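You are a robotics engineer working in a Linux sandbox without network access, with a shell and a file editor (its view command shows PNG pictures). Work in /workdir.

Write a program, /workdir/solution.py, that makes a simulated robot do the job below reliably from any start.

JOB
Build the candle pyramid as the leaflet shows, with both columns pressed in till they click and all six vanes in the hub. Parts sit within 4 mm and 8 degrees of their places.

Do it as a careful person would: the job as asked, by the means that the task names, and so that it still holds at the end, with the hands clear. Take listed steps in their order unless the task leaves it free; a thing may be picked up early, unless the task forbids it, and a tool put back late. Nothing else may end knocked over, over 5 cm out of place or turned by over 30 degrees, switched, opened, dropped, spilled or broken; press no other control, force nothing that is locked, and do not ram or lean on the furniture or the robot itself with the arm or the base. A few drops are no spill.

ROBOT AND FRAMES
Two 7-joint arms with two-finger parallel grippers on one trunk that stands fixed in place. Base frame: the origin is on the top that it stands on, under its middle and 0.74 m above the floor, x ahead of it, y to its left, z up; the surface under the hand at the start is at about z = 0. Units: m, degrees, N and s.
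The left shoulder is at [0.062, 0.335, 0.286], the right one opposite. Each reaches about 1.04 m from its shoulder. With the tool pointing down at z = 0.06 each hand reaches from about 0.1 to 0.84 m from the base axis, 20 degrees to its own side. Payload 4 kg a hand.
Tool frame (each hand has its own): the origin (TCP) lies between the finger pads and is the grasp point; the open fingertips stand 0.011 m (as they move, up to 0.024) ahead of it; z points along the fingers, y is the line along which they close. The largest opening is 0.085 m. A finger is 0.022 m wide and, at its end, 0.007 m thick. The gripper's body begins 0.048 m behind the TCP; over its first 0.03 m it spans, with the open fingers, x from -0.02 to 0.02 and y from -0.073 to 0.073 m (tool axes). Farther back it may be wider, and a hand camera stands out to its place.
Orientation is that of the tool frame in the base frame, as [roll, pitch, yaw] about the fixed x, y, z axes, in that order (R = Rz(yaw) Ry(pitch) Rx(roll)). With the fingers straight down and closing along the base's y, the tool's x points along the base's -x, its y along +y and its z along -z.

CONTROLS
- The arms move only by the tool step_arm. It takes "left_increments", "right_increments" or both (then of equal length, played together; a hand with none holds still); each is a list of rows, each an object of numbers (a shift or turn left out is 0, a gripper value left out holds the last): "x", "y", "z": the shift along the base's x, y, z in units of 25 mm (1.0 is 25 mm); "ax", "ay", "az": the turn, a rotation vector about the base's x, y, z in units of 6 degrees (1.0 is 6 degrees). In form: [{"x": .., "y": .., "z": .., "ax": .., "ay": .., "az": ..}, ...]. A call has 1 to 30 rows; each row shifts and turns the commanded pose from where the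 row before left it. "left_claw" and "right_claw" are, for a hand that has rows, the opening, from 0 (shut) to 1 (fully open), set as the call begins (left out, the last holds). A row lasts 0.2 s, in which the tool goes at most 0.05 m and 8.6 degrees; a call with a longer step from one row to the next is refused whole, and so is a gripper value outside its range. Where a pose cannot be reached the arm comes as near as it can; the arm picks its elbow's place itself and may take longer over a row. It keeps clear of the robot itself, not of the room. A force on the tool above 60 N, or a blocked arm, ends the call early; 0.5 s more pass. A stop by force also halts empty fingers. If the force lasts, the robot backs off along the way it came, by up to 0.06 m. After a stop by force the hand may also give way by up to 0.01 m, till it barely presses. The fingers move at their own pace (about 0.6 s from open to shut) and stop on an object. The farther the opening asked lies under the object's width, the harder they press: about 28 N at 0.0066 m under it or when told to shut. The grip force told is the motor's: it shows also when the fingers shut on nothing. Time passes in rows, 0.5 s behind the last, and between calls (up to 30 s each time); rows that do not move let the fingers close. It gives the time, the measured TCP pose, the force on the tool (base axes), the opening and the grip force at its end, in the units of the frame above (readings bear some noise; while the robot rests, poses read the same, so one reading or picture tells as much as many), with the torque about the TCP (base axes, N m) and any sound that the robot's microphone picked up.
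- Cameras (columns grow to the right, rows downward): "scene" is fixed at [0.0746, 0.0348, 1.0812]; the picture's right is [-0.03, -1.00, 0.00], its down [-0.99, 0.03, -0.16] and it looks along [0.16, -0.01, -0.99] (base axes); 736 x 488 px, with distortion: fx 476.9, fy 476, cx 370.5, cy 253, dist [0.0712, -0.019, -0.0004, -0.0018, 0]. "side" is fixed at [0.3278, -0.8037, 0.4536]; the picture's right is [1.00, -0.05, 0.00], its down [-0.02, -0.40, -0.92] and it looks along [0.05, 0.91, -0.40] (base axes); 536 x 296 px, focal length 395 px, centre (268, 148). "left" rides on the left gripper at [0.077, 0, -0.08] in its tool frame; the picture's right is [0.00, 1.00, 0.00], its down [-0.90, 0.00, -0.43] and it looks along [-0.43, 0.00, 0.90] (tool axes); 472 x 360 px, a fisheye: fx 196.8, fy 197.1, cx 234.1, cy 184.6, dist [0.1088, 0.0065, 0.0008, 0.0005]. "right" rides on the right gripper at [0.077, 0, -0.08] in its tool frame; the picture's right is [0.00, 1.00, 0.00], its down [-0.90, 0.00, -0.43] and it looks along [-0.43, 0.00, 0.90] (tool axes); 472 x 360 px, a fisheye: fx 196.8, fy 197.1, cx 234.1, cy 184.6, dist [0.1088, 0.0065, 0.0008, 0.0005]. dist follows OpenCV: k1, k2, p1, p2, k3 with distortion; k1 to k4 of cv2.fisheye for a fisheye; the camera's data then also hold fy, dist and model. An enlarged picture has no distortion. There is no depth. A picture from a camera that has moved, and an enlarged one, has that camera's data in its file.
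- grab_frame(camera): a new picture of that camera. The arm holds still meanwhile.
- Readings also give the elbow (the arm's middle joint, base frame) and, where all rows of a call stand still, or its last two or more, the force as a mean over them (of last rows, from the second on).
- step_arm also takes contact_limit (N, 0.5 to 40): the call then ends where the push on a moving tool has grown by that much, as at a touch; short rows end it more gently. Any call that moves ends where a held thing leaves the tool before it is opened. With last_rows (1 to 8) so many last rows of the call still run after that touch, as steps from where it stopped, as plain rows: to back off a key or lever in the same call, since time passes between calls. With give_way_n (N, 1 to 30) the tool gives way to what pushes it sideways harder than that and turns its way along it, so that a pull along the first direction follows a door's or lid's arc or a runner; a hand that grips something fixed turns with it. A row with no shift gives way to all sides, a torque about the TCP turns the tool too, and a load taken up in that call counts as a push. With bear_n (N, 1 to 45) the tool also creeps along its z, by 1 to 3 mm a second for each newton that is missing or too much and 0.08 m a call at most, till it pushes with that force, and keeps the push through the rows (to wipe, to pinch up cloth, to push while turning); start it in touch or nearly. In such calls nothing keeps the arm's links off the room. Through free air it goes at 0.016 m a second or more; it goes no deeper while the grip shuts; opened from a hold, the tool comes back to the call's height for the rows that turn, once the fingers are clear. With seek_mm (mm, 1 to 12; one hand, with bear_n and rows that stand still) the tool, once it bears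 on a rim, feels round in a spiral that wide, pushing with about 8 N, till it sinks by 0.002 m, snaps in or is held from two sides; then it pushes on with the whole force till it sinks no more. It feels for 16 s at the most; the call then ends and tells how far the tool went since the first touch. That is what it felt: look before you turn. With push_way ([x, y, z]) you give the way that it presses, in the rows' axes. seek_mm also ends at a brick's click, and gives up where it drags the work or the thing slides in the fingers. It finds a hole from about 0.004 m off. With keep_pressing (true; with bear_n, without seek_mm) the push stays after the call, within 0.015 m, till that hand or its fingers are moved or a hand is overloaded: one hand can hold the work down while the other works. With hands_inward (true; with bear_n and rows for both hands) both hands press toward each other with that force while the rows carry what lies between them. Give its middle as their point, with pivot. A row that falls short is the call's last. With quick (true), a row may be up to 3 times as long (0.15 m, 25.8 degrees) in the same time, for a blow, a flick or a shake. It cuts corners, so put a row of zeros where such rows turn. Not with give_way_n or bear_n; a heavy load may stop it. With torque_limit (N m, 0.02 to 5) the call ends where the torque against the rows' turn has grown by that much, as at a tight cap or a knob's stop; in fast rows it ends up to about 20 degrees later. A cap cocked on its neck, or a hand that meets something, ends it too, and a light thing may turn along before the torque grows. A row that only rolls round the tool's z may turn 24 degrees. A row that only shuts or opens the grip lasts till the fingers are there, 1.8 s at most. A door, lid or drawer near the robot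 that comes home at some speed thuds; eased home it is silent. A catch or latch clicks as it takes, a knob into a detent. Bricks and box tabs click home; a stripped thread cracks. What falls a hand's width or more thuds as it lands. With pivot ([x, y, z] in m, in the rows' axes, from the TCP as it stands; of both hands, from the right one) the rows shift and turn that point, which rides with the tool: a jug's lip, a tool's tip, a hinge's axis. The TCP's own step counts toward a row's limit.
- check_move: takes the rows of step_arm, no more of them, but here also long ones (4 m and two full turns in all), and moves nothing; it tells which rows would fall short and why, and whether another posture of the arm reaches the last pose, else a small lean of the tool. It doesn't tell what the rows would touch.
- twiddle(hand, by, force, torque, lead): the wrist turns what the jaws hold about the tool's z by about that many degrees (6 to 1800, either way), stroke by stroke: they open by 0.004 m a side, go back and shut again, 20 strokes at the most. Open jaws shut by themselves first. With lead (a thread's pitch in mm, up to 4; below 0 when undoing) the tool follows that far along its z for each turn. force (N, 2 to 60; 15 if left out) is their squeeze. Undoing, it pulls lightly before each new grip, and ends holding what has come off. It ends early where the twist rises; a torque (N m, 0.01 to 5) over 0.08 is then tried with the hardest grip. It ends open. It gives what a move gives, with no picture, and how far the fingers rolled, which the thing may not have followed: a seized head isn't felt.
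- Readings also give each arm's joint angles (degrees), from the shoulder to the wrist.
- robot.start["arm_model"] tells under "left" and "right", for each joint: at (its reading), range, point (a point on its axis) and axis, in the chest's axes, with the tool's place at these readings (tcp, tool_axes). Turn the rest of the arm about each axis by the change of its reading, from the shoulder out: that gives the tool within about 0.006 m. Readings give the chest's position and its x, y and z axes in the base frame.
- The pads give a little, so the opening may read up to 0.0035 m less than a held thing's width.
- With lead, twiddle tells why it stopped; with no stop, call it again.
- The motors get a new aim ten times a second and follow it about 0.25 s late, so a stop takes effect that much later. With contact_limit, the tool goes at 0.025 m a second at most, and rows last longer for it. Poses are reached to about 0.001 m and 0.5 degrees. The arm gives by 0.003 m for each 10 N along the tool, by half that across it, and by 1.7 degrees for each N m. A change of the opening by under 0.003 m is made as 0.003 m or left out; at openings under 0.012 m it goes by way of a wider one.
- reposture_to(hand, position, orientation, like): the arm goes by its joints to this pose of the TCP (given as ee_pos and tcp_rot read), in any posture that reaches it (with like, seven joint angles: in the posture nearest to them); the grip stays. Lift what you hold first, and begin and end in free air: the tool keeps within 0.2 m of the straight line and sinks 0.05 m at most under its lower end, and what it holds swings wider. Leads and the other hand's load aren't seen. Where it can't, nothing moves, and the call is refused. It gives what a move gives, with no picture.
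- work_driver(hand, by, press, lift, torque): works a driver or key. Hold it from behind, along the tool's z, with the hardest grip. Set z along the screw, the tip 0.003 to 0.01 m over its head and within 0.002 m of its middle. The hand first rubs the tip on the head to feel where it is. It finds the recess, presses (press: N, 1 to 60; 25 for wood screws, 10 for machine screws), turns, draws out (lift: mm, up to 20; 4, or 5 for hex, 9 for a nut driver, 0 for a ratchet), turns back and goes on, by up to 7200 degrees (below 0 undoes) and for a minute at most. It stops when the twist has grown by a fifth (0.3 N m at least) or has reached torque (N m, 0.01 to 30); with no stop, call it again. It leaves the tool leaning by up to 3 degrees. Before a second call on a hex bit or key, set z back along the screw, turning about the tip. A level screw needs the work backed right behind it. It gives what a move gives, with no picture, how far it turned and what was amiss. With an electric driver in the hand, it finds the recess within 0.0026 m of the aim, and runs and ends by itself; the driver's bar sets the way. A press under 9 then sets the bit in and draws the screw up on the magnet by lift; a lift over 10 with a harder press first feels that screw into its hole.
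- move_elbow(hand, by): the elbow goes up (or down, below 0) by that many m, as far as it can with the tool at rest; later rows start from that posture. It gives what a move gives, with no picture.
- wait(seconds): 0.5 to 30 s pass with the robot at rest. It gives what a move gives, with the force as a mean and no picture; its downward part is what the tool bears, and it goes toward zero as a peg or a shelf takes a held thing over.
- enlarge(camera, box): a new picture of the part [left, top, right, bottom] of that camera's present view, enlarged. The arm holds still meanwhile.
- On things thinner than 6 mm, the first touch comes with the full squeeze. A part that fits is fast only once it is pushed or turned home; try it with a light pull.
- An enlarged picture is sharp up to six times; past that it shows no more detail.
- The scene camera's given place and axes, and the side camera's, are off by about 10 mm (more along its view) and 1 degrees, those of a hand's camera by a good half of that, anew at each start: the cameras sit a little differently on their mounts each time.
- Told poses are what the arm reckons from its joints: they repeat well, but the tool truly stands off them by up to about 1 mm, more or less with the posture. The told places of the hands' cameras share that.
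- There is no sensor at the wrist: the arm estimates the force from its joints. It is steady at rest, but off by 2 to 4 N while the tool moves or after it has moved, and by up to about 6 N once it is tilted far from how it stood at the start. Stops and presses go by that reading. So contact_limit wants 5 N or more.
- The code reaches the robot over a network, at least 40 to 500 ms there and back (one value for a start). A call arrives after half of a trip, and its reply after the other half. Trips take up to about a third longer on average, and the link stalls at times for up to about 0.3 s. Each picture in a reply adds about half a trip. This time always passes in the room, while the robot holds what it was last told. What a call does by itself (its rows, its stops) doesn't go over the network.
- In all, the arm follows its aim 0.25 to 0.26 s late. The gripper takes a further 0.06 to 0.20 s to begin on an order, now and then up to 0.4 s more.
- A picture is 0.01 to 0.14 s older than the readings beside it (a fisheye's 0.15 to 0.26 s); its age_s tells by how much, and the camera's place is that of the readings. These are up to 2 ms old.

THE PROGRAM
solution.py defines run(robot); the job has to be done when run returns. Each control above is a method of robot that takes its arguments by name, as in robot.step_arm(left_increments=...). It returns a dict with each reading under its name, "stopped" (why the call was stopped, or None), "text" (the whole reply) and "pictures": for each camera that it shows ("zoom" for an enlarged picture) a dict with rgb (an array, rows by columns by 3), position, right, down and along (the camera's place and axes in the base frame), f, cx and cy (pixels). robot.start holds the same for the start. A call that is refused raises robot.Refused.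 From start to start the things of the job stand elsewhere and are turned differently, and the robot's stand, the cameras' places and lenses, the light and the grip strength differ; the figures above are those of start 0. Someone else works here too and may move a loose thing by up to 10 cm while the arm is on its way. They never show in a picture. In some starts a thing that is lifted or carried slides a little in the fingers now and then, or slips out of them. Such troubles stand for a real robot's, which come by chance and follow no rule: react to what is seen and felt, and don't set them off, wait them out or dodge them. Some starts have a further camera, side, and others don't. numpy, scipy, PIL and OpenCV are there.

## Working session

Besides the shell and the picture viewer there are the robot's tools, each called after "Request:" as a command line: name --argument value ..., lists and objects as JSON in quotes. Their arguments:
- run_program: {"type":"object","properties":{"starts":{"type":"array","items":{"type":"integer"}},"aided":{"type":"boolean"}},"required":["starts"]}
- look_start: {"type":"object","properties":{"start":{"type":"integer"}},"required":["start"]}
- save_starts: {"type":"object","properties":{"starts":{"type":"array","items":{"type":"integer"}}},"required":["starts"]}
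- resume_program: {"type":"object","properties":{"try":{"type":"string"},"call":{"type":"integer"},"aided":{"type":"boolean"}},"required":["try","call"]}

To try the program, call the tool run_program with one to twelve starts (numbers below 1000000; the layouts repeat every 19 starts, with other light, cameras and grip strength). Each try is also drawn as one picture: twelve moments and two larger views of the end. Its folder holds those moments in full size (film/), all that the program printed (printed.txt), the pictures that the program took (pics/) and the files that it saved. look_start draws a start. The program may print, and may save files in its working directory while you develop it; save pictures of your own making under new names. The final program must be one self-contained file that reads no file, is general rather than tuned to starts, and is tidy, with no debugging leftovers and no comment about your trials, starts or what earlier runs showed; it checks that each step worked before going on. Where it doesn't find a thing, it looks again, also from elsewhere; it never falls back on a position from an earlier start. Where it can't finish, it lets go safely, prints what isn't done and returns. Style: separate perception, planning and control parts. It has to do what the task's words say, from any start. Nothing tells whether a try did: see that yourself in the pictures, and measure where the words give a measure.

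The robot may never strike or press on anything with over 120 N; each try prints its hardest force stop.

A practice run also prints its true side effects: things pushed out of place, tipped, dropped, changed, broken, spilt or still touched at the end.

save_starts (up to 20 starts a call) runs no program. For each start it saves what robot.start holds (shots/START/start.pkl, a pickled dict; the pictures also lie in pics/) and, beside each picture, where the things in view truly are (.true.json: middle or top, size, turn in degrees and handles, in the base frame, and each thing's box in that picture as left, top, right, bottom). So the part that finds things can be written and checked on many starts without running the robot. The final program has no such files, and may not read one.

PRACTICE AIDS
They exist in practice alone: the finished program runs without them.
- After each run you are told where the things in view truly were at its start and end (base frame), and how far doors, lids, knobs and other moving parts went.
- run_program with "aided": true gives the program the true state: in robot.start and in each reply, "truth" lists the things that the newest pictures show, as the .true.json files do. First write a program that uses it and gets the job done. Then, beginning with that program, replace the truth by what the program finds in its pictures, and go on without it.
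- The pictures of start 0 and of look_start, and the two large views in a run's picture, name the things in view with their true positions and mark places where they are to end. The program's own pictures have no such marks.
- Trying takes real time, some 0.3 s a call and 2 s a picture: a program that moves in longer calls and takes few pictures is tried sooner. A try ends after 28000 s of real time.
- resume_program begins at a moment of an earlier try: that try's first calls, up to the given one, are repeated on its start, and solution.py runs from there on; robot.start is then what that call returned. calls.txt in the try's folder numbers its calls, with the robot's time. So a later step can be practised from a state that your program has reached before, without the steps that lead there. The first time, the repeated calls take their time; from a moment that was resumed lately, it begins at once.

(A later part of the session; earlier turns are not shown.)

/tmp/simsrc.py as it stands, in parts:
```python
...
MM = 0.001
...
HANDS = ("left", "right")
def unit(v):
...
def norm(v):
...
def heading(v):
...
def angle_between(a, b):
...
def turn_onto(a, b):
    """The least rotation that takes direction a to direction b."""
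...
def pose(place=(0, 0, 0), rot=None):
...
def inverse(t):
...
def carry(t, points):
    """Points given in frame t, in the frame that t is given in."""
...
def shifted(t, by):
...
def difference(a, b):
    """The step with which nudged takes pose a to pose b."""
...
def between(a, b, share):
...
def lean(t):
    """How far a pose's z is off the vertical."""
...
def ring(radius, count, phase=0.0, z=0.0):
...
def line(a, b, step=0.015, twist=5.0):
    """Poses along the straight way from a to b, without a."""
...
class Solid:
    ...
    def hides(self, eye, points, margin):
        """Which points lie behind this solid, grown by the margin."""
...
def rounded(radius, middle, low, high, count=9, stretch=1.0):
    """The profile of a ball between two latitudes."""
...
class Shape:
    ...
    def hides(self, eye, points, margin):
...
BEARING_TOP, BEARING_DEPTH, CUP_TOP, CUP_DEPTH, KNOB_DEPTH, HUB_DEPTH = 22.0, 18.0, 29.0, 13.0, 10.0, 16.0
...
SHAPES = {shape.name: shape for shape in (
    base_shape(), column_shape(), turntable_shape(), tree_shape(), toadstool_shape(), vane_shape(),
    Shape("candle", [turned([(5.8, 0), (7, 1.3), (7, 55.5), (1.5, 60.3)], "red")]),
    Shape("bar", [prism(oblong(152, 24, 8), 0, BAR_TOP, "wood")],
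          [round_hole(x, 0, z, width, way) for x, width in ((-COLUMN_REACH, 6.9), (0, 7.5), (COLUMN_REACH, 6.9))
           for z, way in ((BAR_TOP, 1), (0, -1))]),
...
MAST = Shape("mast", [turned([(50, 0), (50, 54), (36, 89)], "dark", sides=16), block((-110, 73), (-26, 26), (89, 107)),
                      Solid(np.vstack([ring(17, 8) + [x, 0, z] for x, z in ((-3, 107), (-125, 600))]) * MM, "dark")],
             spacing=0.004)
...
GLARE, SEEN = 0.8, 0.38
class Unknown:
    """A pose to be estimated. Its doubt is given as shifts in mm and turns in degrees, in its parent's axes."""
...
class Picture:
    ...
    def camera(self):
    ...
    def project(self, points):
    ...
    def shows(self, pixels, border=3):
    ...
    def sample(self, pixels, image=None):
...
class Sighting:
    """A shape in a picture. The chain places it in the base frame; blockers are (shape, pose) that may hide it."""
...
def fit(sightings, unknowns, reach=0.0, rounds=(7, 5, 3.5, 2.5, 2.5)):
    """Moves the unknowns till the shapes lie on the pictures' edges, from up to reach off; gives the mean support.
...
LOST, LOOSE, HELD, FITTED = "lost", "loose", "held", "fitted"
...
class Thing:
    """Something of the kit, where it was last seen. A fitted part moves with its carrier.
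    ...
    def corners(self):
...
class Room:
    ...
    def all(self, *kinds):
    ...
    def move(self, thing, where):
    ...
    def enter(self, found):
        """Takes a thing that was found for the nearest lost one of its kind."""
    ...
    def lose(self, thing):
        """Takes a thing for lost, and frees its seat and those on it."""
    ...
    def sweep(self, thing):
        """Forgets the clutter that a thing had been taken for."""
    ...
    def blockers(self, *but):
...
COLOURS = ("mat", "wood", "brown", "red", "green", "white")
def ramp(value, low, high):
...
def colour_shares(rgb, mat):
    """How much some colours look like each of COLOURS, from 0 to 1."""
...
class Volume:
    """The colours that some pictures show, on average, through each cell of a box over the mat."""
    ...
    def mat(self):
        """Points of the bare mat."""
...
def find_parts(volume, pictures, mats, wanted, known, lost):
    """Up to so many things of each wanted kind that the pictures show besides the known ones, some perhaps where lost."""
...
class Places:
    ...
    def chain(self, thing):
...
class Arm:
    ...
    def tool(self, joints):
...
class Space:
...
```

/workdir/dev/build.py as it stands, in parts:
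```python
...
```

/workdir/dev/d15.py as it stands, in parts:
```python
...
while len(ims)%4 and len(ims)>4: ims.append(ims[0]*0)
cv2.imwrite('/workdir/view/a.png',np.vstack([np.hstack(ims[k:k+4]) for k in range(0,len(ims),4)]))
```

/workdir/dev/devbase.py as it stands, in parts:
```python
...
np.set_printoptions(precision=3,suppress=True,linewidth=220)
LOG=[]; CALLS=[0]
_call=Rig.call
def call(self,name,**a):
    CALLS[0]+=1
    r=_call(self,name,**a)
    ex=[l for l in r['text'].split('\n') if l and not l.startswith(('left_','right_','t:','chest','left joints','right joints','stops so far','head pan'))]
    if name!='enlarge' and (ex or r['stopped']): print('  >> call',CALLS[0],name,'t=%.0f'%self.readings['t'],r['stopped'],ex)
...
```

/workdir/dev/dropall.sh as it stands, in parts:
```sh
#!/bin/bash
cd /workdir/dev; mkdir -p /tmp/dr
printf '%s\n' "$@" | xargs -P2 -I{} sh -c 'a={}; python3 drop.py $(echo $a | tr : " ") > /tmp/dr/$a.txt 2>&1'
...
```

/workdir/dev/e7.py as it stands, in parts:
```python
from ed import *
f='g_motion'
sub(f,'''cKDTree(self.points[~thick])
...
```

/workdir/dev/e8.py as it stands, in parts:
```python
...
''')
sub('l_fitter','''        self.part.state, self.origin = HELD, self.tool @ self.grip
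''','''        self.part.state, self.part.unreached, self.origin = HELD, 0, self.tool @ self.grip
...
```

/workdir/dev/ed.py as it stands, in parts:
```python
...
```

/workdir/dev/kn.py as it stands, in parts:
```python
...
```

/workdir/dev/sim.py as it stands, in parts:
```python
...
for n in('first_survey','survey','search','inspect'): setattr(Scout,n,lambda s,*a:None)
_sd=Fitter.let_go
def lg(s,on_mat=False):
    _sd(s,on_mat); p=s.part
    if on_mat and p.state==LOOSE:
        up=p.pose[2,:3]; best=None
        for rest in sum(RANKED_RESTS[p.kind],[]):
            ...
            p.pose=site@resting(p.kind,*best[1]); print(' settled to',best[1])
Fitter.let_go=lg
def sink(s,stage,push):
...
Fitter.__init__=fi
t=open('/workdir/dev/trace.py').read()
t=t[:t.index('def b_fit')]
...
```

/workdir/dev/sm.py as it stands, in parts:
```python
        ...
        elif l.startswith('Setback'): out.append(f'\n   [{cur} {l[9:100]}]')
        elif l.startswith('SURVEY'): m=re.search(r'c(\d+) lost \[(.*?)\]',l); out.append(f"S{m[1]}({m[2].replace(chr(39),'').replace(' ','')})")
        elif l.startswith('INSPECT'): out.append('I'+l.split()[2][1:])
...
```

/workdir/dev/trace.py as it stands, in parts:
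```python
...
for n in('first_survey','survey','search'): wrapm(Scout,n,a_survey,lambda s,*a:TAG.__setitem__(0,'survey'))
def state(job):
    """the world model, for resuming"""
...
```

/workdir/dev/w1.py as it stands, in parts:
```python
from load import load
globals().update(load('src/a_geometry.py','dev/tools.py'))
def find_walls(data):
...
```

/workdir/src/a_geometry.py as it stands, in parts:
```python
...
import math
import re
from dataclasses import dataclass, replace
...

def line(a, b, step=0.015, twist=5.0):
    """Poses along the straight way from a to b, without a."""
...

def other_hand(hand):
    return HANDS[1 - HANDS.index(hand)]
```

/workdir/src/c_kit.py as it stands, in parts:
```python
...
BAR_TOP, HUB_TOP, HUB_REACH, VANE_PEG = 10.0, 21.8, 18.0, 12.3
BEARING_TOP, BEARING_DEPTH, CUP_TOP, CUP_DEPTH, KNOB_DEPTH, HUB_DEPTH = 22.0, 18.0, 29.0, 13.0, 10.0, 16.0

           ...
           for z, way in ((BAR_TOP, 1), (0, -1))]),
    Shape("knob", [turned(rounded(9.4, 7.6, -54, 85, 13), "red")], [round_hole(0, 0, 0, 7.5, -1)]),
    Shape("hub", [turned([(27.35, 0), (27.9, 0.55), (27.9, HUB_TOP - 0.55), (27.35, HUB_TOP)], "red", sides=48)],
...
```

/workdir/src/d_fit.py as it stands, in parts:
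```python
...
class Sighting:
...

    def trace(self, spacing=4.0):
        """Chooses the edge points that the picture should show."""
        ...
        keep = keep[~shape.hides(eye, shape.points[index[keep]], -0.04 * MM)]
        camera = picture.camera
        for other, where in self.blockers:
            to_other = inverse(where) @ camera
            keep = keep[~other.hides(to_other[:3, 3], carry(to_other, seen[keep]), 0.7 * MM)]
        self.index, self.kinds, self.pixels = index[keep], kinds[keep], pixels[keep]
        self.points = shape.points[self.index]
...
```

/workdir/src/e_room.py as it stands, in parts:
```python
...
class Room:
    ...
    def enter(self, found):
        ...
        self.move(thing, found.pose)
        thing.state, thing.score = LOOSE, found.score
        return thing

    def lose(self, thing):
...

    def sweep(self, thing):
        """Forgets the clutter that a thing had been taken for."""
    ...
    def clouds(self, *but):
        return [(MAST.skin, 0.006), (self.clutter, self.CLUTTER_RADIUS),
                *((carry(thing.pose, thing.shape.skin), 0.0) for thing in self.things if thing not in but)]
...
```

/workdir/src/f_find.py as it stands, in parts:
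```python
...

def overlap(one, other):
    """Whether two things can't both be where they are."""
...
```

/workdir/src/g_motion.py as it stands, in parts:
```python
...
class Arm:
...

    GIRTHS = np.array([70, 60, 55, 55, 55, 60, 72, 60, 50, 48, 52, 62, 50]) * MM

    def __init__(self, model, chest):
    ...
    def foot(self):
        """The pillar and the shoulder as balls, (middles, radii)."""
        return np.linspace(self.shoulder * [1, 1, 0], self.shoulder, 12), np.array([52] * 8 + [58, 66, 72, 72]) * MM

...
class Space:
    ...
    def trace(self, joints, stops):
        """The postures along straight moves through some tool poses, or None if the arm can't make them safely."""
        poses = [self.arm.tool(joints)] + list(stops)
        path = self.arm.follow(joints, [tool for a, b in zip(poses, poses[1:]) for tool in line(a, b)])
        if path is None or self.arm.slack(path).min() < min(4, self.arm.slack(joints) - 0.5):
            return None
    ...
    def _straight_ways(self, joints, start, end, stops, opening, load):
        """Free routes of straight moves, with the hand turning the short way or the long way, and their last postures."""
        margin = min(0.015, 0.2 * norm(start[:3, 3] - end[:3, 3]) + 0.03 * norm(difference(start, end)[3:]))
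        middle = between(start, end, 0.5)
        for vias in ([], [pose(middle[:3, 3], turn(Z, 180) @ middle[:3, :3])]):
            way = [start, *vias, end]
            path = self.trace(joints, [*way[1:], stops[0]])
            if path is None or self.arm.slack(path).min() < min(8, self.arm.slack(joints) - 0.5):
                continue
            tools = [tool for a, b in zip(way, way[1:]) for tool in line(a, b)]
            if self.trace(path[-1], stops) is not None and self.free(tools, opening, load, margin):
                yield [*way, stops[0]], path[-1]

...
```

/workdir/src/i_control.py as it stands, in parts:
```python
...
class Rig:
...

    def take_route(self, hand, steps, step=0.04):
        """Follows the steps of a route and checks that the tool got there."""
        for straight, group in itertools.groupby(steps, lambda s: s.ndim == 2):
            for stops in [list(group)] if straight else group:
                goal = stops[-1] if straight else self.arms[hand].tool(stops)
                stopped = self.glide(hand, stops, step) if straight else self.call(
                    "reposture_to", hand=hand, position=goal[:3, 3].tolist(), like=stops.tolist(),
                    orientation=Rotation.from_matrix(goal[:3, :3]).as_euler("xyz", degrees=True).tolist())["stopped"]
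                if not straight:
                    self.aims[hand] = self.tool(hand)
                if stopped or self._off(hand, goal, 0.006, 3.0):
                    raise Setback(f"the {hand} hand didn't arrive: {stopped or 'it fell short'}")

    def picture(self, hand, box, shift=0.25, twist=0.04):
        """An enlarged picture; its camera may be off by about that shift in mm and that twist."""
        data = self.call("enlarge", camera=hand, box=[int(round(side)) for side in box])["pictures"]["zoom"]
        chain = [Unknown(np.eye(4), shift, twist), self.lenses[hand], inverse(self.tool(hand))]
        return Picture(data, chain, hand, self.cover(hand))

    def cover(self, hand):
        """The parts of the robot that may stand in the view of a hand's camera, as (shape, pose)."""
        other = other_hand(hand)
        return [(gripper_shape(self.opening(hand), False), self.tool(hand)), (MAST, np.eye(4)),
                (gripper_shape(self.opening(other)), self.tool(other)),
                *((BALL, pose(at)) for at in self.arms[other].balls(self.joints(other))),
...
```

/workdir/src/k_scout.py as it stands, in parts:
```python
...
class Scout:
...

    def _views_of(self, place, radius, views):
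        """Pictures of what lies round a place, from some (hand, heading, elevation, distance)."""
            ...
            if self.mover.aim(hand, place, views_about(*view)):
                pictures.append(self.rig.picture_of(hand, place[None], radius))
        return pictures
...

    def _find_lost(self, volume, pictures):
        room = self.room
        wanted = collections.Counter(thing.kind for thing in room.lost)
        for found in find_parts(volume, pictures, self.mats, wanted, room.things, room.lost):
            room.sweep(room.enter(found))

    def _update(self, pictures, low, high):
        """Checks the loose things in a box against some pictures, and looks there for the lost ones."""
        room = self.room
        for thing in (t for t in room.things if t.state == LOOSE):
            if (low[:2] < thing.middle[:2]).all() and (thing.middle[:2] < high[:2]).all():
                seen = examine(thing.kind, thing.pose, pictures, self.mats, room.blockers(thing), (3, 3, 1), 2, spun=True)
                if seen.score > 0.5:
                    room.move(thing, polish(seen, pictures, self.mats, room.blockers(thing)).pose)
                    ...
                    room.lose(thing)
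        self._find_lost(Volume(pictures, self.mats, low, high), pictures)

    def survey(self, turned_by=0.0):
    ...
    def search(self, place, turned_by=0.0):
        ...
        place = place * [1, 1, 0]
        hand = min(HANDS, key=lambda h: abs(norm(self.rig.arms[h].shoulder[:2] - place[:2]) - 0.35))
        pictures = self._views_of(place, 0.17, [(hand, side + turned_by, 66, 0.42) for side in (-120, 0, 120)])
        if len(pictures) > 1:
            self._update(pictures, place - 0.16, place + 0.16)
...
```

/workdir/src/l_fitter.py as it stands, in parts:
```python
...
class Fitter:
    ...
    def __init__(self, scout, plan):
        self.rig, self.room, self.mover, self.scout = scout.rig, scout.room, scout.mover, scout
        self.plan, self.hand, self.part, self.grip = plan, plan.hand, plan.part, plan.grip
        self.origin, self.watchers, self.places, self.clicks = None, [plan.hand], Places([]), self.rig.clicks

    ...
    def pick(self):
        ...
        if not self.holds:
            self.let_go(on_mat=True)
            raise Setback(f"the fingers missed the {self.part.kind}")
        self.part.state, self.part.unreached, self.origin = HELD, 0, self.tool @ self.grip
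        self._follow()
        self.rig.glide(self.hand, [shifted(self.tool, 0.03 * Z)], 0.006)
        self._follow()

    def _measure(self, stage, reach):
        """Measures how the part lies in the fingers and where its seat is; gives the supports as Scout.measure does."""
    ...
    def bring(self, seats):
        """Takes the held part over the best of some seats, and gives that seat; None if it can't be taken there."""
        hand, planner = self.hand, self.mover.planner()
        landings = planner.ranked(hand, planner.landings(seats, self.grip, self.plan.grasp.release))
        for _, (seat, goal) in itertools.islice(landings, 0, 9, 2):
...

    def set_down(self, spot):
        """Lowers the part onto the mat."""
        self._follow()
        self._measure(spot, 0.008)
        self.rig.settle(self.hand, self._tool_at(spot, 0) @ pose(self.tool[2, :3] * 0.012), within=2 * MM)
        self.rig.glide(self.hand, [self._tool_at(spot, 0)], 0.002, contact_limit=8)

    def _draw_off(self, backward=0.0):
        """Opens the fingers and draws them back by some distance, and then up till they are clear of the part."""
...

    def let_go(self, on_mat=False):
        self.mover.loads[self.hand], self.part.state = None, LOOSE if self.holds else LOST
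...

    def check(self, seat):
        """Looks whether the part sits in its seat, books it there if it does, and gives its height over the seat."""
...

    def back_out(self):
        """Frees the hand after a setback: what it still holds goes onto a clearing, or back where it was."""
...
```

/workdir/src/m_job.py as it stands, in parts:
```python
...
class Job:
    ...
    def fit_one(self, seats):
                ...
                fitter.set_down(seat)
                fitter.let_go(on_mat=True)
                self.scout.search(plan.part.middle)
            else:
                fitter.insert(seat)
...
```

```bash
cd /workdir/dev; cat > /tmp/e1.py <<'E'
import sys; sys.path.insert(0,'/workdir/dev')
from ed import *
cut('a_geometry','def line(a, b','def other_hand','''def line(*stops):
    """Poses, up to 15 mm and 5 degrees apart, along the straight ways through some stops, without the first."""
    poses = []
    for a, b in zip(stops, stops[1:]):
        step = difference(a, b)
        count = max(1, math.ceil(norm(step[:3]) / 0.015), math.ceil(math.degrees(norm(step[3:])) / 5))
        poses += [between(a, b, (k + 1) / count) for k in range(count)]
    return poses


''')
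sub('g_motion','''        poses = [self.arm.tool(joints)] + list(stops)
        path = self.arm.follow(joints, [tool for a, b in zip(poses, poses[1:]) for tool in line(a, b)])
''','''        path = self.arm.follow(joints, line(self.arm.tool(joints), *stops))
''')
sub('g_motion','''        """Free routes of straight moves, with the hand turning the short way or the long way, and their last postures."""
''','''        """Free routes of straight moves, with the hand turning the short way or the long way, and their last postures.

        In these the arm picks its elbow's place itself, so the longer they are, the more room the elbow needs.
        """
        elbow_room = 0.008 + 0.15 * norm(start[:3, 3] - end[:3, 3])
''')
sub('g_motion','''            tools = [tool for a, b in zip(way, way[1:]) for tool in line(a, b)]
            if self.trace(path[-1], stops) is not None and self.free(tools, opening, load, margin):
''','''            elbows = np.array([self.arm.balls(posture)[Arm.ELBOW] for posture in path[::-2]])
            if (self._room_gap(elbows, Arm.GIRTHS[Arm.ELBOW]) > elbow_room and self.trace(path[-1], stops) is not None
                    and self.free(line(*way), opening, load, margin)):
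''')
sub('g_motion','''    GIRTHS = np.array([70, 60, 55, 55, 55, 60, 72, 60, 50, 48, 52, 62, 50]) * MM
''','''    GIRTHS, ELBOW = np.array([70, 60, 55, 55, 55, 60, 72, 60, 50, 48, 52, 62, 50]) * MM, 6
''')
sub('g_motion','''        """The pillar and the shoulder as balls, (middles, radii)."""
        return np.linspace(self.shoulder * [1, 1, 0], self.shoulder, 12), np.array([52] * 8 + [58, 66, 72, 72]) * MM''',
'''        """The pillar and the shoulder as balls, (middles, radii), with the room that the robot keeps round them."""
        return np.linspace(self.shoulder * [1, 1, 0], self.shoulder, 12), np.array([67] * 8 + [70, 76, 80, 80]) * MM''')
sub('e_room','(MAST.skin, 0.006)','(MAST.skin, 0.014)')
cut('i_control','    def take_route','    def picture(self','''    def take_route(self, hand, steps, step=0.04):
        """Follows the steps of a route and checks that the tool got there; where it is stopped, it goes back a little."""
        for straight, group in itertools.groupby(steps, lambda s: s.ndim == 2):
            for stops in [list(group)] if straight else group:
                if straight:
                    trail = [self.tool(hand), *line(self.tool(hand), *stops)]
                    stopped = self.glide(hand, stops, step)
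                else:
                    trail = [self.arms[hand].tool(joints) for joints in np.linspace(self.joints(hand), stops, 40)]
                    stopped = self._reposture(hand, trail[-1], stops)
                if stopped:
                    reached = np.argmin([norm(difference(tool, self.tool(hand)) * np.repeat([1, 0.2], 3)) for tool in trail])
                    self.glide(hand, [trail[max(0, reached - 6)]], 0.02)
                if stopped or self._off(hand, trail[-1], 0.006, 3.0):
                    raise Setback(f"the {hand} hand didn't arrive: {stopped or 'it fell short'}")

    def _reposture(self, hand, goal, joints):
        angles = Rotation.from_matrix(goal[:3, :3]).as_euler("xyz", degrees=True)
        reply = self.call("reposture_to", hand=hand, position=goal[:3, 3].tolist(), orientation=angles.tolist(),
                          like=joints.tolist())
        self.aims[hand] = self.tool(hand)
        return reply["stopped"]

''')
# fitter
sub('l_fitter','''        self.plan, self.hand, self.part, self.grip = plan, plan.hand, plan.part, plan.grip
''','''        self.plan, self.hand, self.part = plan, plan.hand, plan.part
        self.grip = self.routed_grip = plan.grip
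''')
sub('l_fitter','''        self._follow()
        return supports
''','''        self._follow()
        if angle_between(self.grip[:3, 2], self.routed_grip[:3, 2]) > 18:
            raise Setback(f"the {self.part.kind} has turned in the fingers")
        return supports
''')
sub('l_fitter','''        hand, planner = self.hand, self.mover.planner()
        landings''','''        hand, planner, self.routed_grip = self.hand, self.mover.planner(), self.grip
        landings''')
cut('l_fitter','    def set_down','    def _draw_off','''    def set_down(self, spot):
        """Lowers the part onto the mat."""
        self._follow()
        self._measure(spot, 0.008)
        self.rig.settle(self.hand, self._tool_at(spot, 0) @ pose(self.tool[2, :3] * 0.012), within=2 * MM)
        self.rig.glide(self.hand, [self._tool_at(spot, 0)], 0.002, contact_limit=8)

''')
cut('l_fitter','    def let_go','    def check','''    def let_go(self):
        self.mover.loads[self.hand], self.part.state = None, LOOSE if self.holds else LOST
        self._draw_off()

    def leave(self):
        """Lets go of the part outside a seat, where it may roll or topple, so that it has to be sought again."""
        part = self.part
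        self.room.move(part, self.tool @ self.grip)
        self.room.lose(part)
        self.mover.loads[self.hand] = None
        self._draw_off(0.02 * (part.corners[:, 2].min() < 3 * MM))

''')
sub('l_fitter','''            self.let_go(on_mat=True)
            raise Setback(f"the fingers missed''','''            self.leave()
            raise Setback(f"the fingers missed''')
cut('l_fitter','    def back_out',None,'''    def _put_away(self):
        """Sets the part down on a clearing, in the best rest that it can be given, or else where it was, or else here."""
        kind, planner = self.part.kind, self.mover.planner()
        ranks = [[spot for rest in rank for spot in planner.spots(kind, rest, planner.sites)] for rank in RANKED_RESTS[kind]]
        for spots in [*ranks, [Spot(kind, self.origin)]] * 2:
            self._follow()
            with contextlib.suppress(Setback):
                if spot := self.bring(spots):
                    self.set_down(spot)
                    return
        self._follow()
        self.rig.glide(self.hand, [shifted(self.tool, -self.part.corners[:, 2].min() * Z)], 0.004, contact_limit=6)

    def back_out(self):
        """Frees the hand after a setback."""
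        self.mover.claims[self.hand] = []
        if self.part.state == HELD:
            self.plan.grasp = replace(self.plan.grasp, width=max(self.rig.opening(self.hand), 0.006))
            with contextlib.suppress(Setback):
                self._put_away()
            self.leave()
''')
sub('m_job','''                fitter.let_go(on_mat=True)
                self.scout.search(plan.part.middle)
''','''                fitter.leave()
''')
# knobs
sub('c_kit','''BEARING_TOP, BEARING_DEPTH''','''KNOB_RADIUS, KNOB_MIDDLE = 9.4, 7.6
BEARING_TOP, BEARING_DEPTH''')
sub('c_kit','rounded(9.4, 7.6, -54, 85, 13)','rounded(KNOB_RADIUS, KNOB_MIDDLE, -54, 85, 13)')
sub('d_fit','''        camera = picture.camera
        for other, where in self.blockers:
            to_other = inverse(where) @ camera
            keep = keep[~other.hides(to_other[:3, 3], carry(to_other, seen[keep]), 0.7 * MM)]
''','''        keep = keep[self.unblocked(carry(picture.camera, seen[keep]))]
''')
sub('d_fit','''    def trace(self, spacing=4.0):''','''    def unblocked(self, points):
        """Which points of the base frame no blocker hides."""
        eye, clear = self.picture.camera[:3, 3], np.ones(len(points), bool)
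        for other, where in self.blockers:
            back = inverse(where)
            clear[clear] = ~other.hides(carry(back, eye), carry(back, points[clear]), 0.7 * MM)
        return clear

    def trace(self, spacing=4.0):''')
sub('f_find','def overlap(one','''def hole_evidence(sighting, middle, ways, mat):
    """For each way that a knob's hole may point from its ball's middle, how much a picture speaks for or against it.

    A hole that faces the camera is a dark disc in a flat ring; seen from the side, the ring cuts a bit off the ball.
    """
    picture = sighting.picture
    toward = unit(picture.camera[:3, 3] - middle)
    facing, across = ways @ toward, unit(np.cross(ways, toward))
    spokes = np.einsum("sk,knd->nsd", ring(1, 8)[:, :2], [across, np.cross(ways, across)])
    mouths = middle + KNOB_MIDDLE * MM * ways
    inner, outer = (picture.sample(picture.project(mouths[:, None] + r * MM * spokes))[..., 0] for r in (2.0, 4.6))
    darker = np.sort(1 - (inner + 5) / (outer + 5), 1)[:, 1]
    cut = KNOB_RADIUS - KNOB_MIDDLE * np.sqrt(1 - facing ** 2) - 5.5 * np.abs(facing)
    limbs = unit(np.cross(toward, across)[:, None] + np.outer([-0.2, 0, 0.2], [1, 1, 1]) * across[:, None])
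    within, beyond = (colour_shares(picture.sample(picture.project(middle + r[:, None, None] * MM * limbs)), mat)
                      [..., COLOURS.index("red")].mean(1) for r in (KNOB_RADIUS - cut - 0.8, KNOB_RADIUS - cut / 2))
    return sighting.unblocked(mouths) * (2 * ramp(facing, 0.15, 0.4) * np.clip(darker - 0.15, -0.2, 1)
                                         + ramp(cut, 0.6, 1.4) * (np.abs(facing) < 0.5) * (within - beyond - 0.55))


def knob_pose(knob, pictures, mats, blockers):
    """A knob's pose from close pictures taken all round it; it stands upright unless they show its hole elsewhere."""
    ball = pose(KNOB_MIDDLE * MM * Z)
    place, wobbles = Unknown(pose(carry(knob.pose, ball[:3, 3])), 2, 0.01), [picture.wobble for picture in pictures]
    sightings = [Sighting(picture, knob.shape, [place, inverse(ball)], blockers) for picture in pictures]
    fit(sightings, [place, *wobbles], 0.004)
    middle, ways = place.value[:3, 3], unit(np.random.default_rng(0).normal(size=(5000, 3)))
    evidence = sum(hole_evidence(s, middle, ways, mats[s.picture.hand]) for s in sightings if s.support > SEEN)
    way = ways[(evidence - 0.2 * ways[:, 2]).argmax()]
    if angle_between(way, -Z) < 33:
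        return pose(middle - min(middle[2], KNOB_MIDDLE * MM) * Z)
    place = Unknown(pose(middle, turn_onto(-Z, way)), 0.5, 4)
    fit([Sighting(p, knob.shape, [place, inverse(ball)], blockers) for p in pictures], [place, *wobbles], rounds=(3.5, 2.5, 2.5))
    return place.value @ inverse(ball)


def overlap(one''')
E
python3 /tmp/e1.py
cat > /tmp/t3.py <<'E'
import sys; sys.path.insert(0,'/workdir/dev')
from kn import *
import re
L=open('/workdir/runs/019_start46/dev.txt').read().split('\n'); ims=[]
S=pickle.load(open('/workdir/runs/019_start46/st/506.pkl','rb'))
for k,l in enumerate(L):
    if l.startswith('PLAN') and ' knob ' in l and 'Seat' in l:
        at=np.array([float(v) for v in re.search(r'\[(.*?)\]',l).group(1).split()])*MM
        ii=[int(m.split()[-1]) for m in L[k+1:k+9] if m.startswith((' confirm',' meas'))][:3]
        if len(ii)<3: continue
        row=[]
        for grp in ([ii[0]],[ii[1]],[ii[2],ii[2]+1]):
            Ps=[getpic('019_start46',i) for i in grp]; T=knob_at(Ps[0]); T=pose(at-.0085*Z) if T is None else T
            for P in Ps: P.chain[0]=Unknown(np.eye(4),1,.1)
            t0=time.time(); K=knob_pose(Thing('knob',T),Ps,S['mats'],[])
            if lean(K)<1 and K[2,3]>.02: K=T
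            for P,i in zip(Ps,grp):
                s=Sighting(P,SHAPES['knob'],[K]); s.trace(7); im=crop(P,carry(K,.0076*Z),size=180,draw=s.pixels); cv2.putText(im,'%d %.0f'%(i,lean(K)),(4,14),0,.5,(0,255,255),1); row.append(im)
        ims.append(np.vstack(row))
print(time.time()-t0)
cv2.imwrite('/workdir/view/a.png',np.hstack(ims[:9]))
E
sed -i 's/^import re/import re,time/' /tmp/t3.py; python3 /tmp/t3.py
```

```text
0.13777589797973633
```

View /workdir/view/a.png

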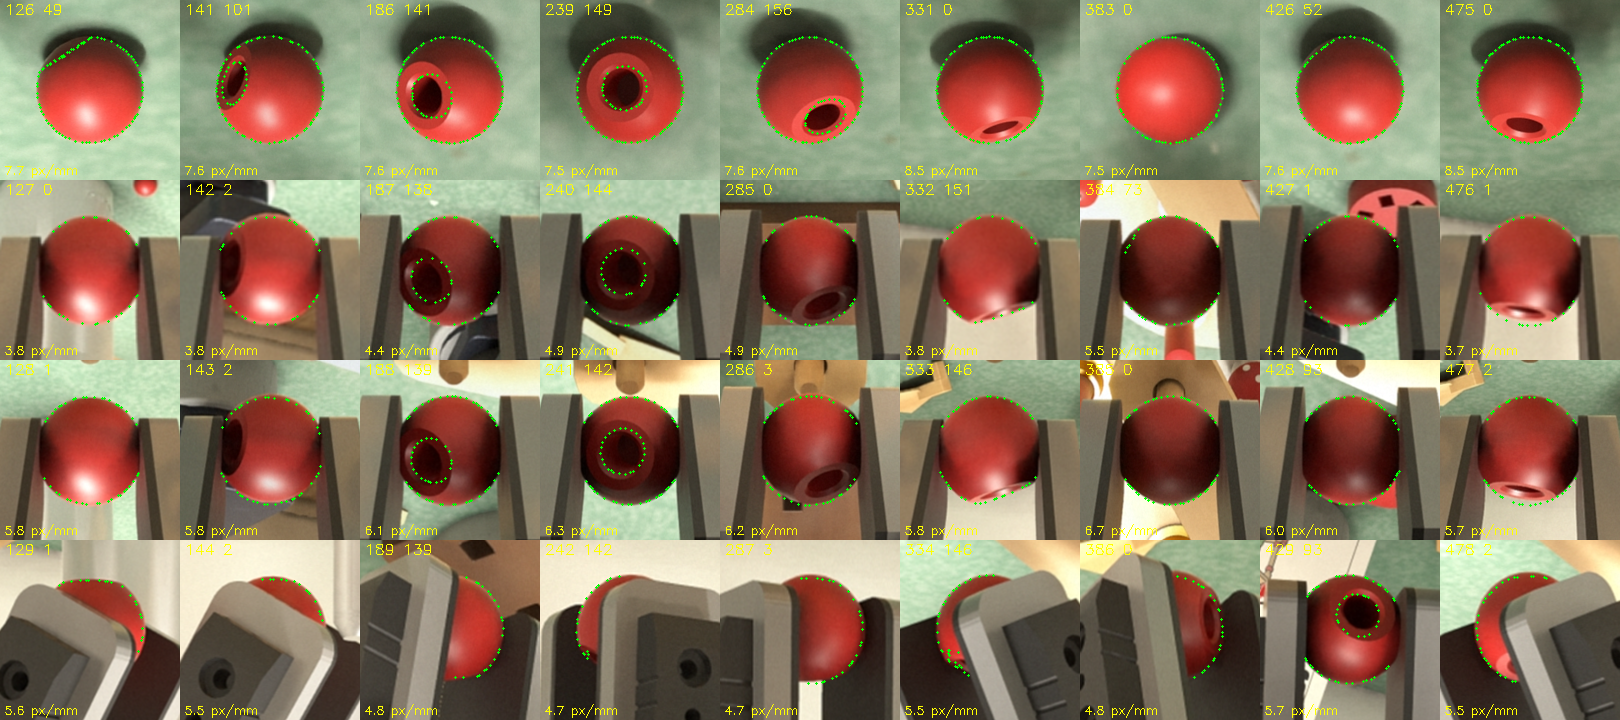

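```bash
cd /workdir/dev; cat > /tmp/e2.py <<'E'
import sys; sys.path.insert(0,'/workdir/dev')
from ed import *
cut('f_find','def hole_evidence','def overlap(one','''def hole_evidence(sighting, middle, ways):
    """For each way that a knob's hole may point from its ball's middle, how much a picture speaks for or against it.

    A hole that faces the camera is a dark disc in a flat ring; seen from the side, the ring cuts a bit off the ball.
    """
    def colours(offsets):
        return np.moveaxis(sighting.picture.sample(sighting.picture.project(middle + offsets * MM)), -1, 0)

    sights = unit(sighting.picture.camera[:3, 3] - middle - KNOB_MIDDLE * MM * ways)
    facing, across = (ways * sights).sum(1), unit(np.cross(ways, sights))
    spokes = np.einsum("sk,knd->nsd", ring(1, 8)[:, :2], [across, np.cross(ways, across)])
    inner, outer = (colours(KNOB_MIDDLE * ways[:, None] + radius * spokes)[0] for radius in (1.9, 4.6))
    darker = np.sort(1 - (inner + 5) / (outer + 5), 1)[:, 1:4].mean(1)
    cut = KNOB_RADIUS - KNOB_MIDDLE * np.sqrt(1 - facing ** 2) - 5.5 * np.abs(facing)
    limbs = unit(np.cross(sights, across)[:, None] + np.array([[-0.2], [0], [0.2]]) * across[:, None])
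    within, beyond = (ramp((red - green) / (red + green + 20), 0, 0.15).mean(1) for red, green, _ in
                      (colours((KNOB_RADIUS - depth)[:, None, None] * limbs) for depth in (cut + 0.8, cut / 2)))
    evidence = (2 * ramp(facing, 0.1, 0.3) * np.maximum(darker - 0.15, -0.2)
                + ramp(cut, 0.6, 1.4) * (np.abs(facing) < 0.5) * (within - beyond - 0.55))
    return evidence * sighting.unblocked(middle + KNOB_MIDDLE * MM * ways)


def knob_pose(knob, pictures, blockers):
    """A knob's pose from close pictures taken all round it; it stands upright unless they show its hole elsewhere."""
    def fit_ball(way, reach):
        place = Unknown(pose(middle, turn_onto(-Z, way)), 2, 4)
        sightings = [Sighting(picture, knob.shape, [place, pose(-KNOB_MIDDLE * MM * Z)], blockers) for picture in pictures]
        fit(sightings, [place, *(picture.wobble for picture in pictures)], reach)
        return place.value, [sighting for sighting in sightings if sighting.support > SEEN]

    ways, middle = unit(np.random.default_rng(0).normal(size=(6000, 3))), knob.middle
    ball, sightings = fit_ball(-unit(sum(picture.camera[:3, 3] - middle for picture in pictures)), 0.004)
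    for _ in range(2):
        middle = ball[:3, 3]
        evidence = sum(hole_evidence(sighting, middle, ways) for sighting in sightings) - 0.12 * ways[:, 2]
        ball, sightings = fit_ball(ways[evidence.argmax()], 0.0)
    return pose(ball[:3, 3] - min(ball[2, 3], KNOB_MIDDLE * MM) * Z) if lean(ball) < 33 else ball @ pose(-KNOB_MIDDLE * MM * Z)


''')
E
python3 /tmp/e2.py; sed -i "s/Ps,S\['mats'\],\[\])/Ps,[])/" /tmp/t3.py; python3 /tmp/t3.py
```

```text
0.277707576751709
```

View /workdir/view/a.png

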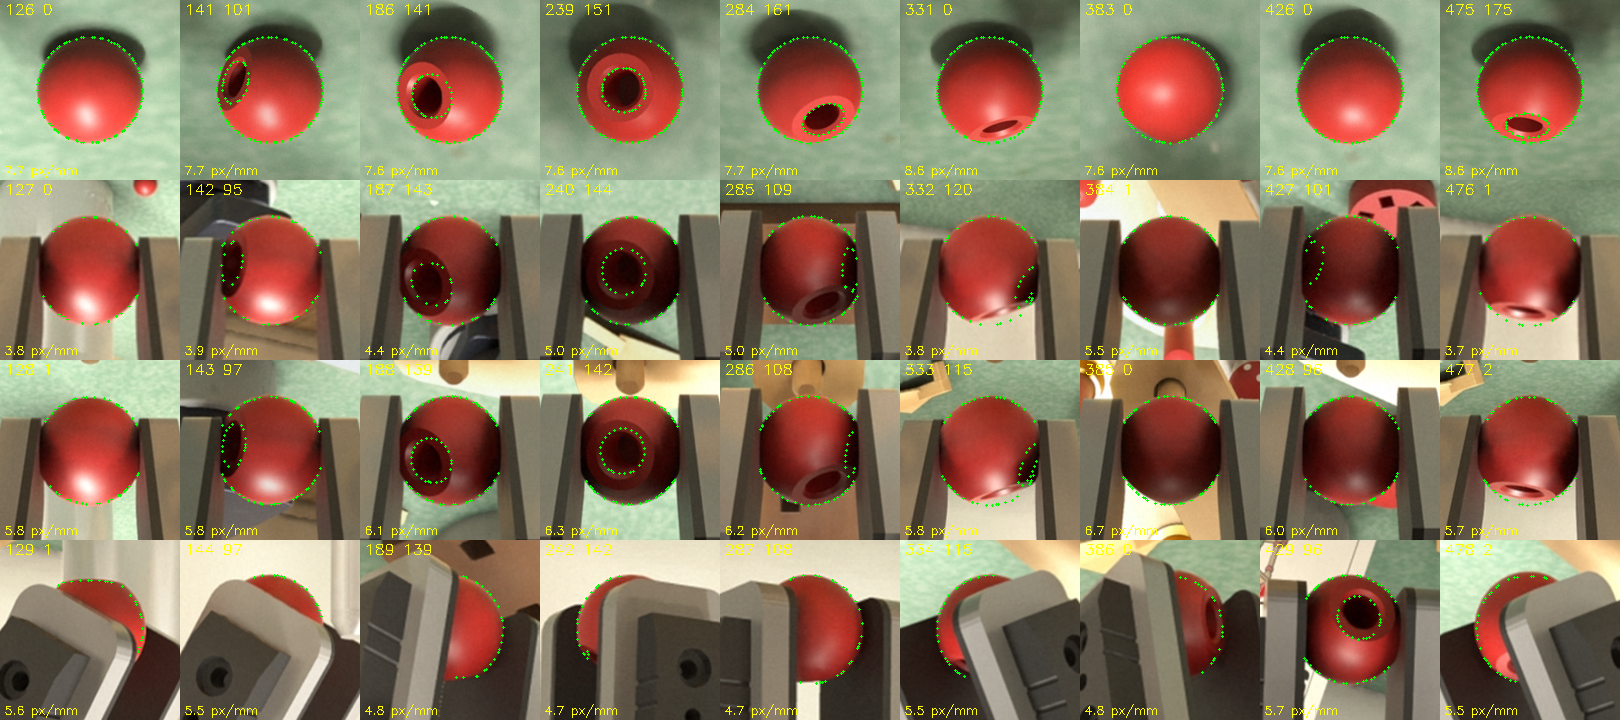

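```bash
cd /workdir/dev; cat > /tmp/e3.py <<'E'
import sys; sys.path.insert(0,'/workdir/dev')
from ed import *
sub('k_scout','''    def _views_of(self, place, radius, views):''','''    def _nearest_hand(self, place):
        return min(HANDS, key=lambda hand: abs(norm(self.rig.arms[hand].shoulder[:2] - place[:2]) - 0.35))

    def _views_of(self, place, radius, views, **doubt):''')
sub('k_scout','picture_of(hand, place[None], radius))','picture_of(hand, place[None], radius, **doubt))')
cut('k_scout','    def _find_lost','    def _update','''    def _find_lost(self, volume, pictures):
        """Gives the lost things that some pictures show, entered in the room."""
        room = self.room
        wanted = collections.Counter(thing.kind for thing in room.lost)
        return [room.enter(found) for found in find_parts(volume, pictures, self.mats, wanted, room.things, room.lost)]

    def _study_knob(self, knob):
        """Looks from all round which way a knob's hole points, for it may have rolled."""
        views = [(self._nearest_hand(knob.middle), side, 36, 0.3) for side in (45, 135, -135, -45)]
        if pictures := self._views_of(knob.middle, 0.015, views, shift=0.8):
            self.room.move(knob, knob_pose(knob, pictures, self.room.blockers(knob)))

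''')
sub('k_scout','''        self._find_lost(Volume(pictures, self.mats, low, high), pictures)
''','''        for thing in self._find_lost(Volume(pictures, self.mats, low, high), pictures):
            if thing.kind == "knob":
                self._study_knob(thing)
''')
sub('k_scout','''        hand = min(HANDS, key=lambda h: abs(norm(self.rig.arms[h].shoulder[:2] - place[:2]) - 0.35))
        pictures = self._views_of(place, 0.17, [(hand, side + turned_by, 66, 0.42) for side in (-120, 0, 120)])
''','''        views = [(self._nearest_hand(place), side + turned_by, 66, 0.42) for side in (-120, 0, 120)]
        pictures = self._views_of(place, 0.17, views)
''')
sub('e_room','''        thing.state, thing.score = LOOSE, found.score
''','''        thing.state, thing.score = LOOSE, found.score
        self._sweep(thing)
''')
sub('e_room','def sweep(','def _sweep(')
sub('dev/devbase.py','''    r=_call(self,name,**a)
''','''    q0={h:self.joints(h) for h in HANDS}; T0={h:self.aims[h] for h in HANDS}
    r=_call(self,name,**a)
    if name!='enlarge': pickle.dump((CALLS[0],name,a,q0,T0,{h:self.joints(h) for h in HANDS},r['stopped']),MOVES); MOVES.flush()
    for t in r.get('truth',{}).get('things',[]) if isinstance(r.get('truth'),dict) else r.get('truth',[]):
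        if WATCH and any(w in t['name'] for w in WATCH): print('     truth',t['name'],mm(t.get('centre',t.get('middle'))),t.get('tilt'),t.get('yaw'))
''')
sub('dev/devbase.py','LOG=[]; CALLS=[0]',"LOG=[]; CALLS=[0]; MOVES=open('moves.pkl','wb'); WATCH=[]")
sub('dev/devbase.py',"if l and not l.startswith(('left_',","if l and not l.startswith(('hardest press','truth','left_',")
sub('dev/trace.py',"def state(job):","""def a_study(s,r,c,k):
    print(' STUDY',T(s.rig),mm(k.middle),'lean %.0f heading %.0f'%(lean(k.pose),heading(k.pose[:3,2])),'pics',c,'..',len(LOG)-1)
    for p in LOG[c:]: p['shown']=[('knob',k.pose)]; p['others']=[(t.kind,t.pose) for t in s.room.things if t is not k]
wrapm(Scout,'_study_knob',a_study,lambda s,k:len(LOG))
def state(job):""")
sub('dev/sim.py','''_sd=Fitter.let_go
def lg(s,on_mat=False):
    _sd(s,on_mat); p=s.part
    if on_mat and p.state==LOOSE:
''','''_sd=Fitter.leave
def lg(s):
    _sd(s); p=s.part; p.state=LOOSE
    if True:
''')
sub('dev/sim.py','Fitter.let_go=lg','Fitter.leave=lg')
E
python3 /tmp/e3.py; grep -n "truth" /workdir/dev/e[1-9].py /workdir/dev/exp.py | head -5
cat > x2.py <<'E'
WATCH.append('knob')
_restore=restore
def restore(job,S):
    _restore(job,S)
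    for k in job.room.all('knob'):
        if k.state==LOOSE: job.room.lose(k)
_adv=Job.advance
def adv(s):
    if 'hub' in s.open_seats()[0].kinds and not any(q.part and q.pushes_due for q in s.seats): return True
    return _adv(s)
Job.advance=adv; Job.PATIENCE=4; Job.MOST_ROUNDS=14
E
cd ..; echo "019_start46 672" > dev/resume.txt; python3 dev/build.py devbase.py trace.py x2.py; cat > /tmp/t5.py <<'E'
import sys; sys.path.insert(0,'/workdir/dev')
from sim import *
job=make('019_start46',672); rig=job.rig
k=[t for t in job.room.all('knob') if t.state==LOOSE][0]
Rig.picture_of=lambda s,h,p,*a,**kw:print('view',h,'heading %.0f elev %.0f dist %.2f'%(heading(s.camera(h)[:3,3]-p[0]),90-angle_between(s.camera(h)[:3,3]-p[0],Z),norm(s.camera(h)[:3,3]-p[0])),'t %.0f'%s.readings['t'],'cpu %.0f'%time.process_time())
for at in ([.335,.398,0],[.119,-.238,0],[.55,-.2,0],[.4,.12,0]):
    k.pose=pose(at); print(at)
    job.scout._views_of(k.middle,.015,[(job.scout._nearest_hand(k.middle), side, 36, 0.3) for side in (45, 135, -135, -45)])
E
cd dev; python3 /tmp/t5.py
```

```text
/workdir/dev/e4.py:4:    tr=robot.start['truth']; tr=tr['things'] if isinstance(tr,dict) else tr
3010 lines
[0.335, 0.398, 0]
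view left heading 25 elev 48 dist 0.25 t 1159 cpu 1
 park right True t1162 c674
 park right True t1165 c675
view left heading -115 elev 36 dist 0.30 t 1170 cpu 2
view left heading -65 elev 36 dist 0.30 t 1172 cpu 2
[0.119, -0.238, 0]
view left heading 45 elev 36 dist 0.35 t 1178 cpu 2
view left heading 90 elev 48 dist 0.30 t 1185 cpu 4
view left heading 150 elev 24 dist 0.30 t 1206 cpu 5
 park right True t1207 c687
 park right True t1209 c688
[0.55, -0.2, 0]
view right heading 119 elev 48 dist 0.29 t 1216 cpu 11
view right heading 134 elev 36 dist 0.29 t 1218 cpu 11
view right heading -116 elev 36 dist 0.29 t 1228 cpu 11
view right heading -121 elev 36 dist 0.29 t 1229 cpu 12
[0.4, 0.12, 0]
 park right True t1232 c698
 park right True t1234 c699
 park right True t1235 c700
 park right True t1236 c701
 park right True t1238 c702
 park right True t1239 c703
 park right True t1240 c704
 park right True t1242 c705
```

```bash
cd /workdir/dev; cat > /tmp/e4.py <<'E'
import sys; sys.path.insert(0,'/workdir/dev')
from ed import *
cut('k_scout','    def _study_knob','    def _update','''    def _study_knob(self, knob, pictures):
        """Finds which way the hole of a knob that may have rolled points, from some pictures and more from all round."""
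        views = [(self._nearest_hand(knob.middle), side, 40, 0.29) for side in (45, 135, -135, -45)]
        pictures = [picture for picture in pictures if picture.shows(picture.project(knob.middle), 30)][:4]
        pictures += self._views_of(knob.middle, 0.015, views, shift=0.8)
        self.room.move(knob, knob_pose(knob, pictures, self.room.blockers(knob)))

''')
sub('k_scout','self._study_knob(thing)','self._study_knob(thing, pictures)')
sub('f_find','''    ball, sightings = fit_ball(-unit(sum(picture.camera[:3, 3] - middle for picture in pictures)), 0.004)
''','''    ball, sightings = fit_ball(-Z, 0.004)
''')
sub('dev/trace.py',"def a_study(s,r,c,k):","def a_study(s,r,c,k,*a):")
sub('dev/trace.py',"lambda s,k:len(LOG))","lambda s,k,*a:len(LOG))")
E
python3 /tmp/e4.py; cd ..; python3 dev/build.py devbase.py trace.py x2.py; python3 -c "import solution"; rm -f moves.pkl
```

```text
3011 lines
```

Request:
resume_program --try "019_start46" --call 672 --aided true

```text
start 46: the program ran to its end; ended at 1665 s after 206 calls; force stops 0; side effects: none; picture: runs/020_start46/film.png
truly, at the start (base frame, m): round pyramid base middle [0.282, 0.055, 0.015], turned -90.0 degrees; red column knob middle [0.165, -0.205, 0.009], turned 104.0 degrees; red column knob middle [0.136, -0.339, 0.009], turned 53.0 degrees; white turntable middle [0.098, -0.123, 0.095], turned -75.0 degrees; small toadstool middle [0.419, 0.05, 0.028], turned 107.0 degrees; small fir tree middle [0.358, -0.303, 0.027], turned -62.0 degrees; small fir tree middle [0.186, -0.155, 0.027], turned 0.0 degrees; red candle middle [0.336, -0.193, 0.034], turned -87.0 degrees; red candle middle [0.338, -0.248, 0.034], turned -87.0 degrees; red candle middle [0.396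, -0.19, 0.034], turned -87.0 degrees; red candle middle [0.398, -0.245, 0.034], turned -87.0 degrees; cross bar middle [0.43, 0.048, 0.005], turned -88.0 degrees; red vane hub middle [0.11, -0.02, 0.011], turned -72.0 degrees; wooden vane middle [0.254, 0.436, 0.006], turned 70.0 degrees; wooden vane middle [0.039, 0.115, 0.007], turned -134.0 degrees; wooden vane middle [0.494, 0.401, 0.006], turned -91.0 degrees
truly, at the end (base frame, m): round pyramid base middle [0.282, 0.055, 0.015], turned -90.0 degrees; red column knob middle [0.282, -0.009, 0.16], turned 93.0 degrees; red column knob middle [0.282, 0.119, 0.16], turned -156.0 degrees; white turntable middle [0.282, 0.055, 0.099], turned 151.0 degrees; small toadstool middle [0.294, 0.077, 0.044], turned -119.0 degrees; small fir tree middle [0.257, 0.054, 0.053], turned 34.0 degrees; small fir tree middle [0.295, 0.033, 0.053], turned -134.0 degrees; red candle middle [0.229, 0.01, 0.046], turned -26.0 degrees; red candle middle [0.335, 0.101, 0.046], turned -44.0 degrees; red candle middle [0.336, 0.011, 0.046], turned 136.0 degrees; red candle middle [0.228, 0.1, 0.046], turned 130.0 degrees; cross bar middle [0.282, 0.055, 0.146], turned -90.0 degrees; red vane hub middle [0.11, -0.02, 0.011], turned -72.0 degrees; wooden vane middle [0.254, 0.436, 0.006], turned 70.0 degrees; wooden vane middle [0.039, 0.115, 0.007], turned -134.0 degrees; wooden vane middle [0.494, 0.401, 0.006], turned -91.0 degrees
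```

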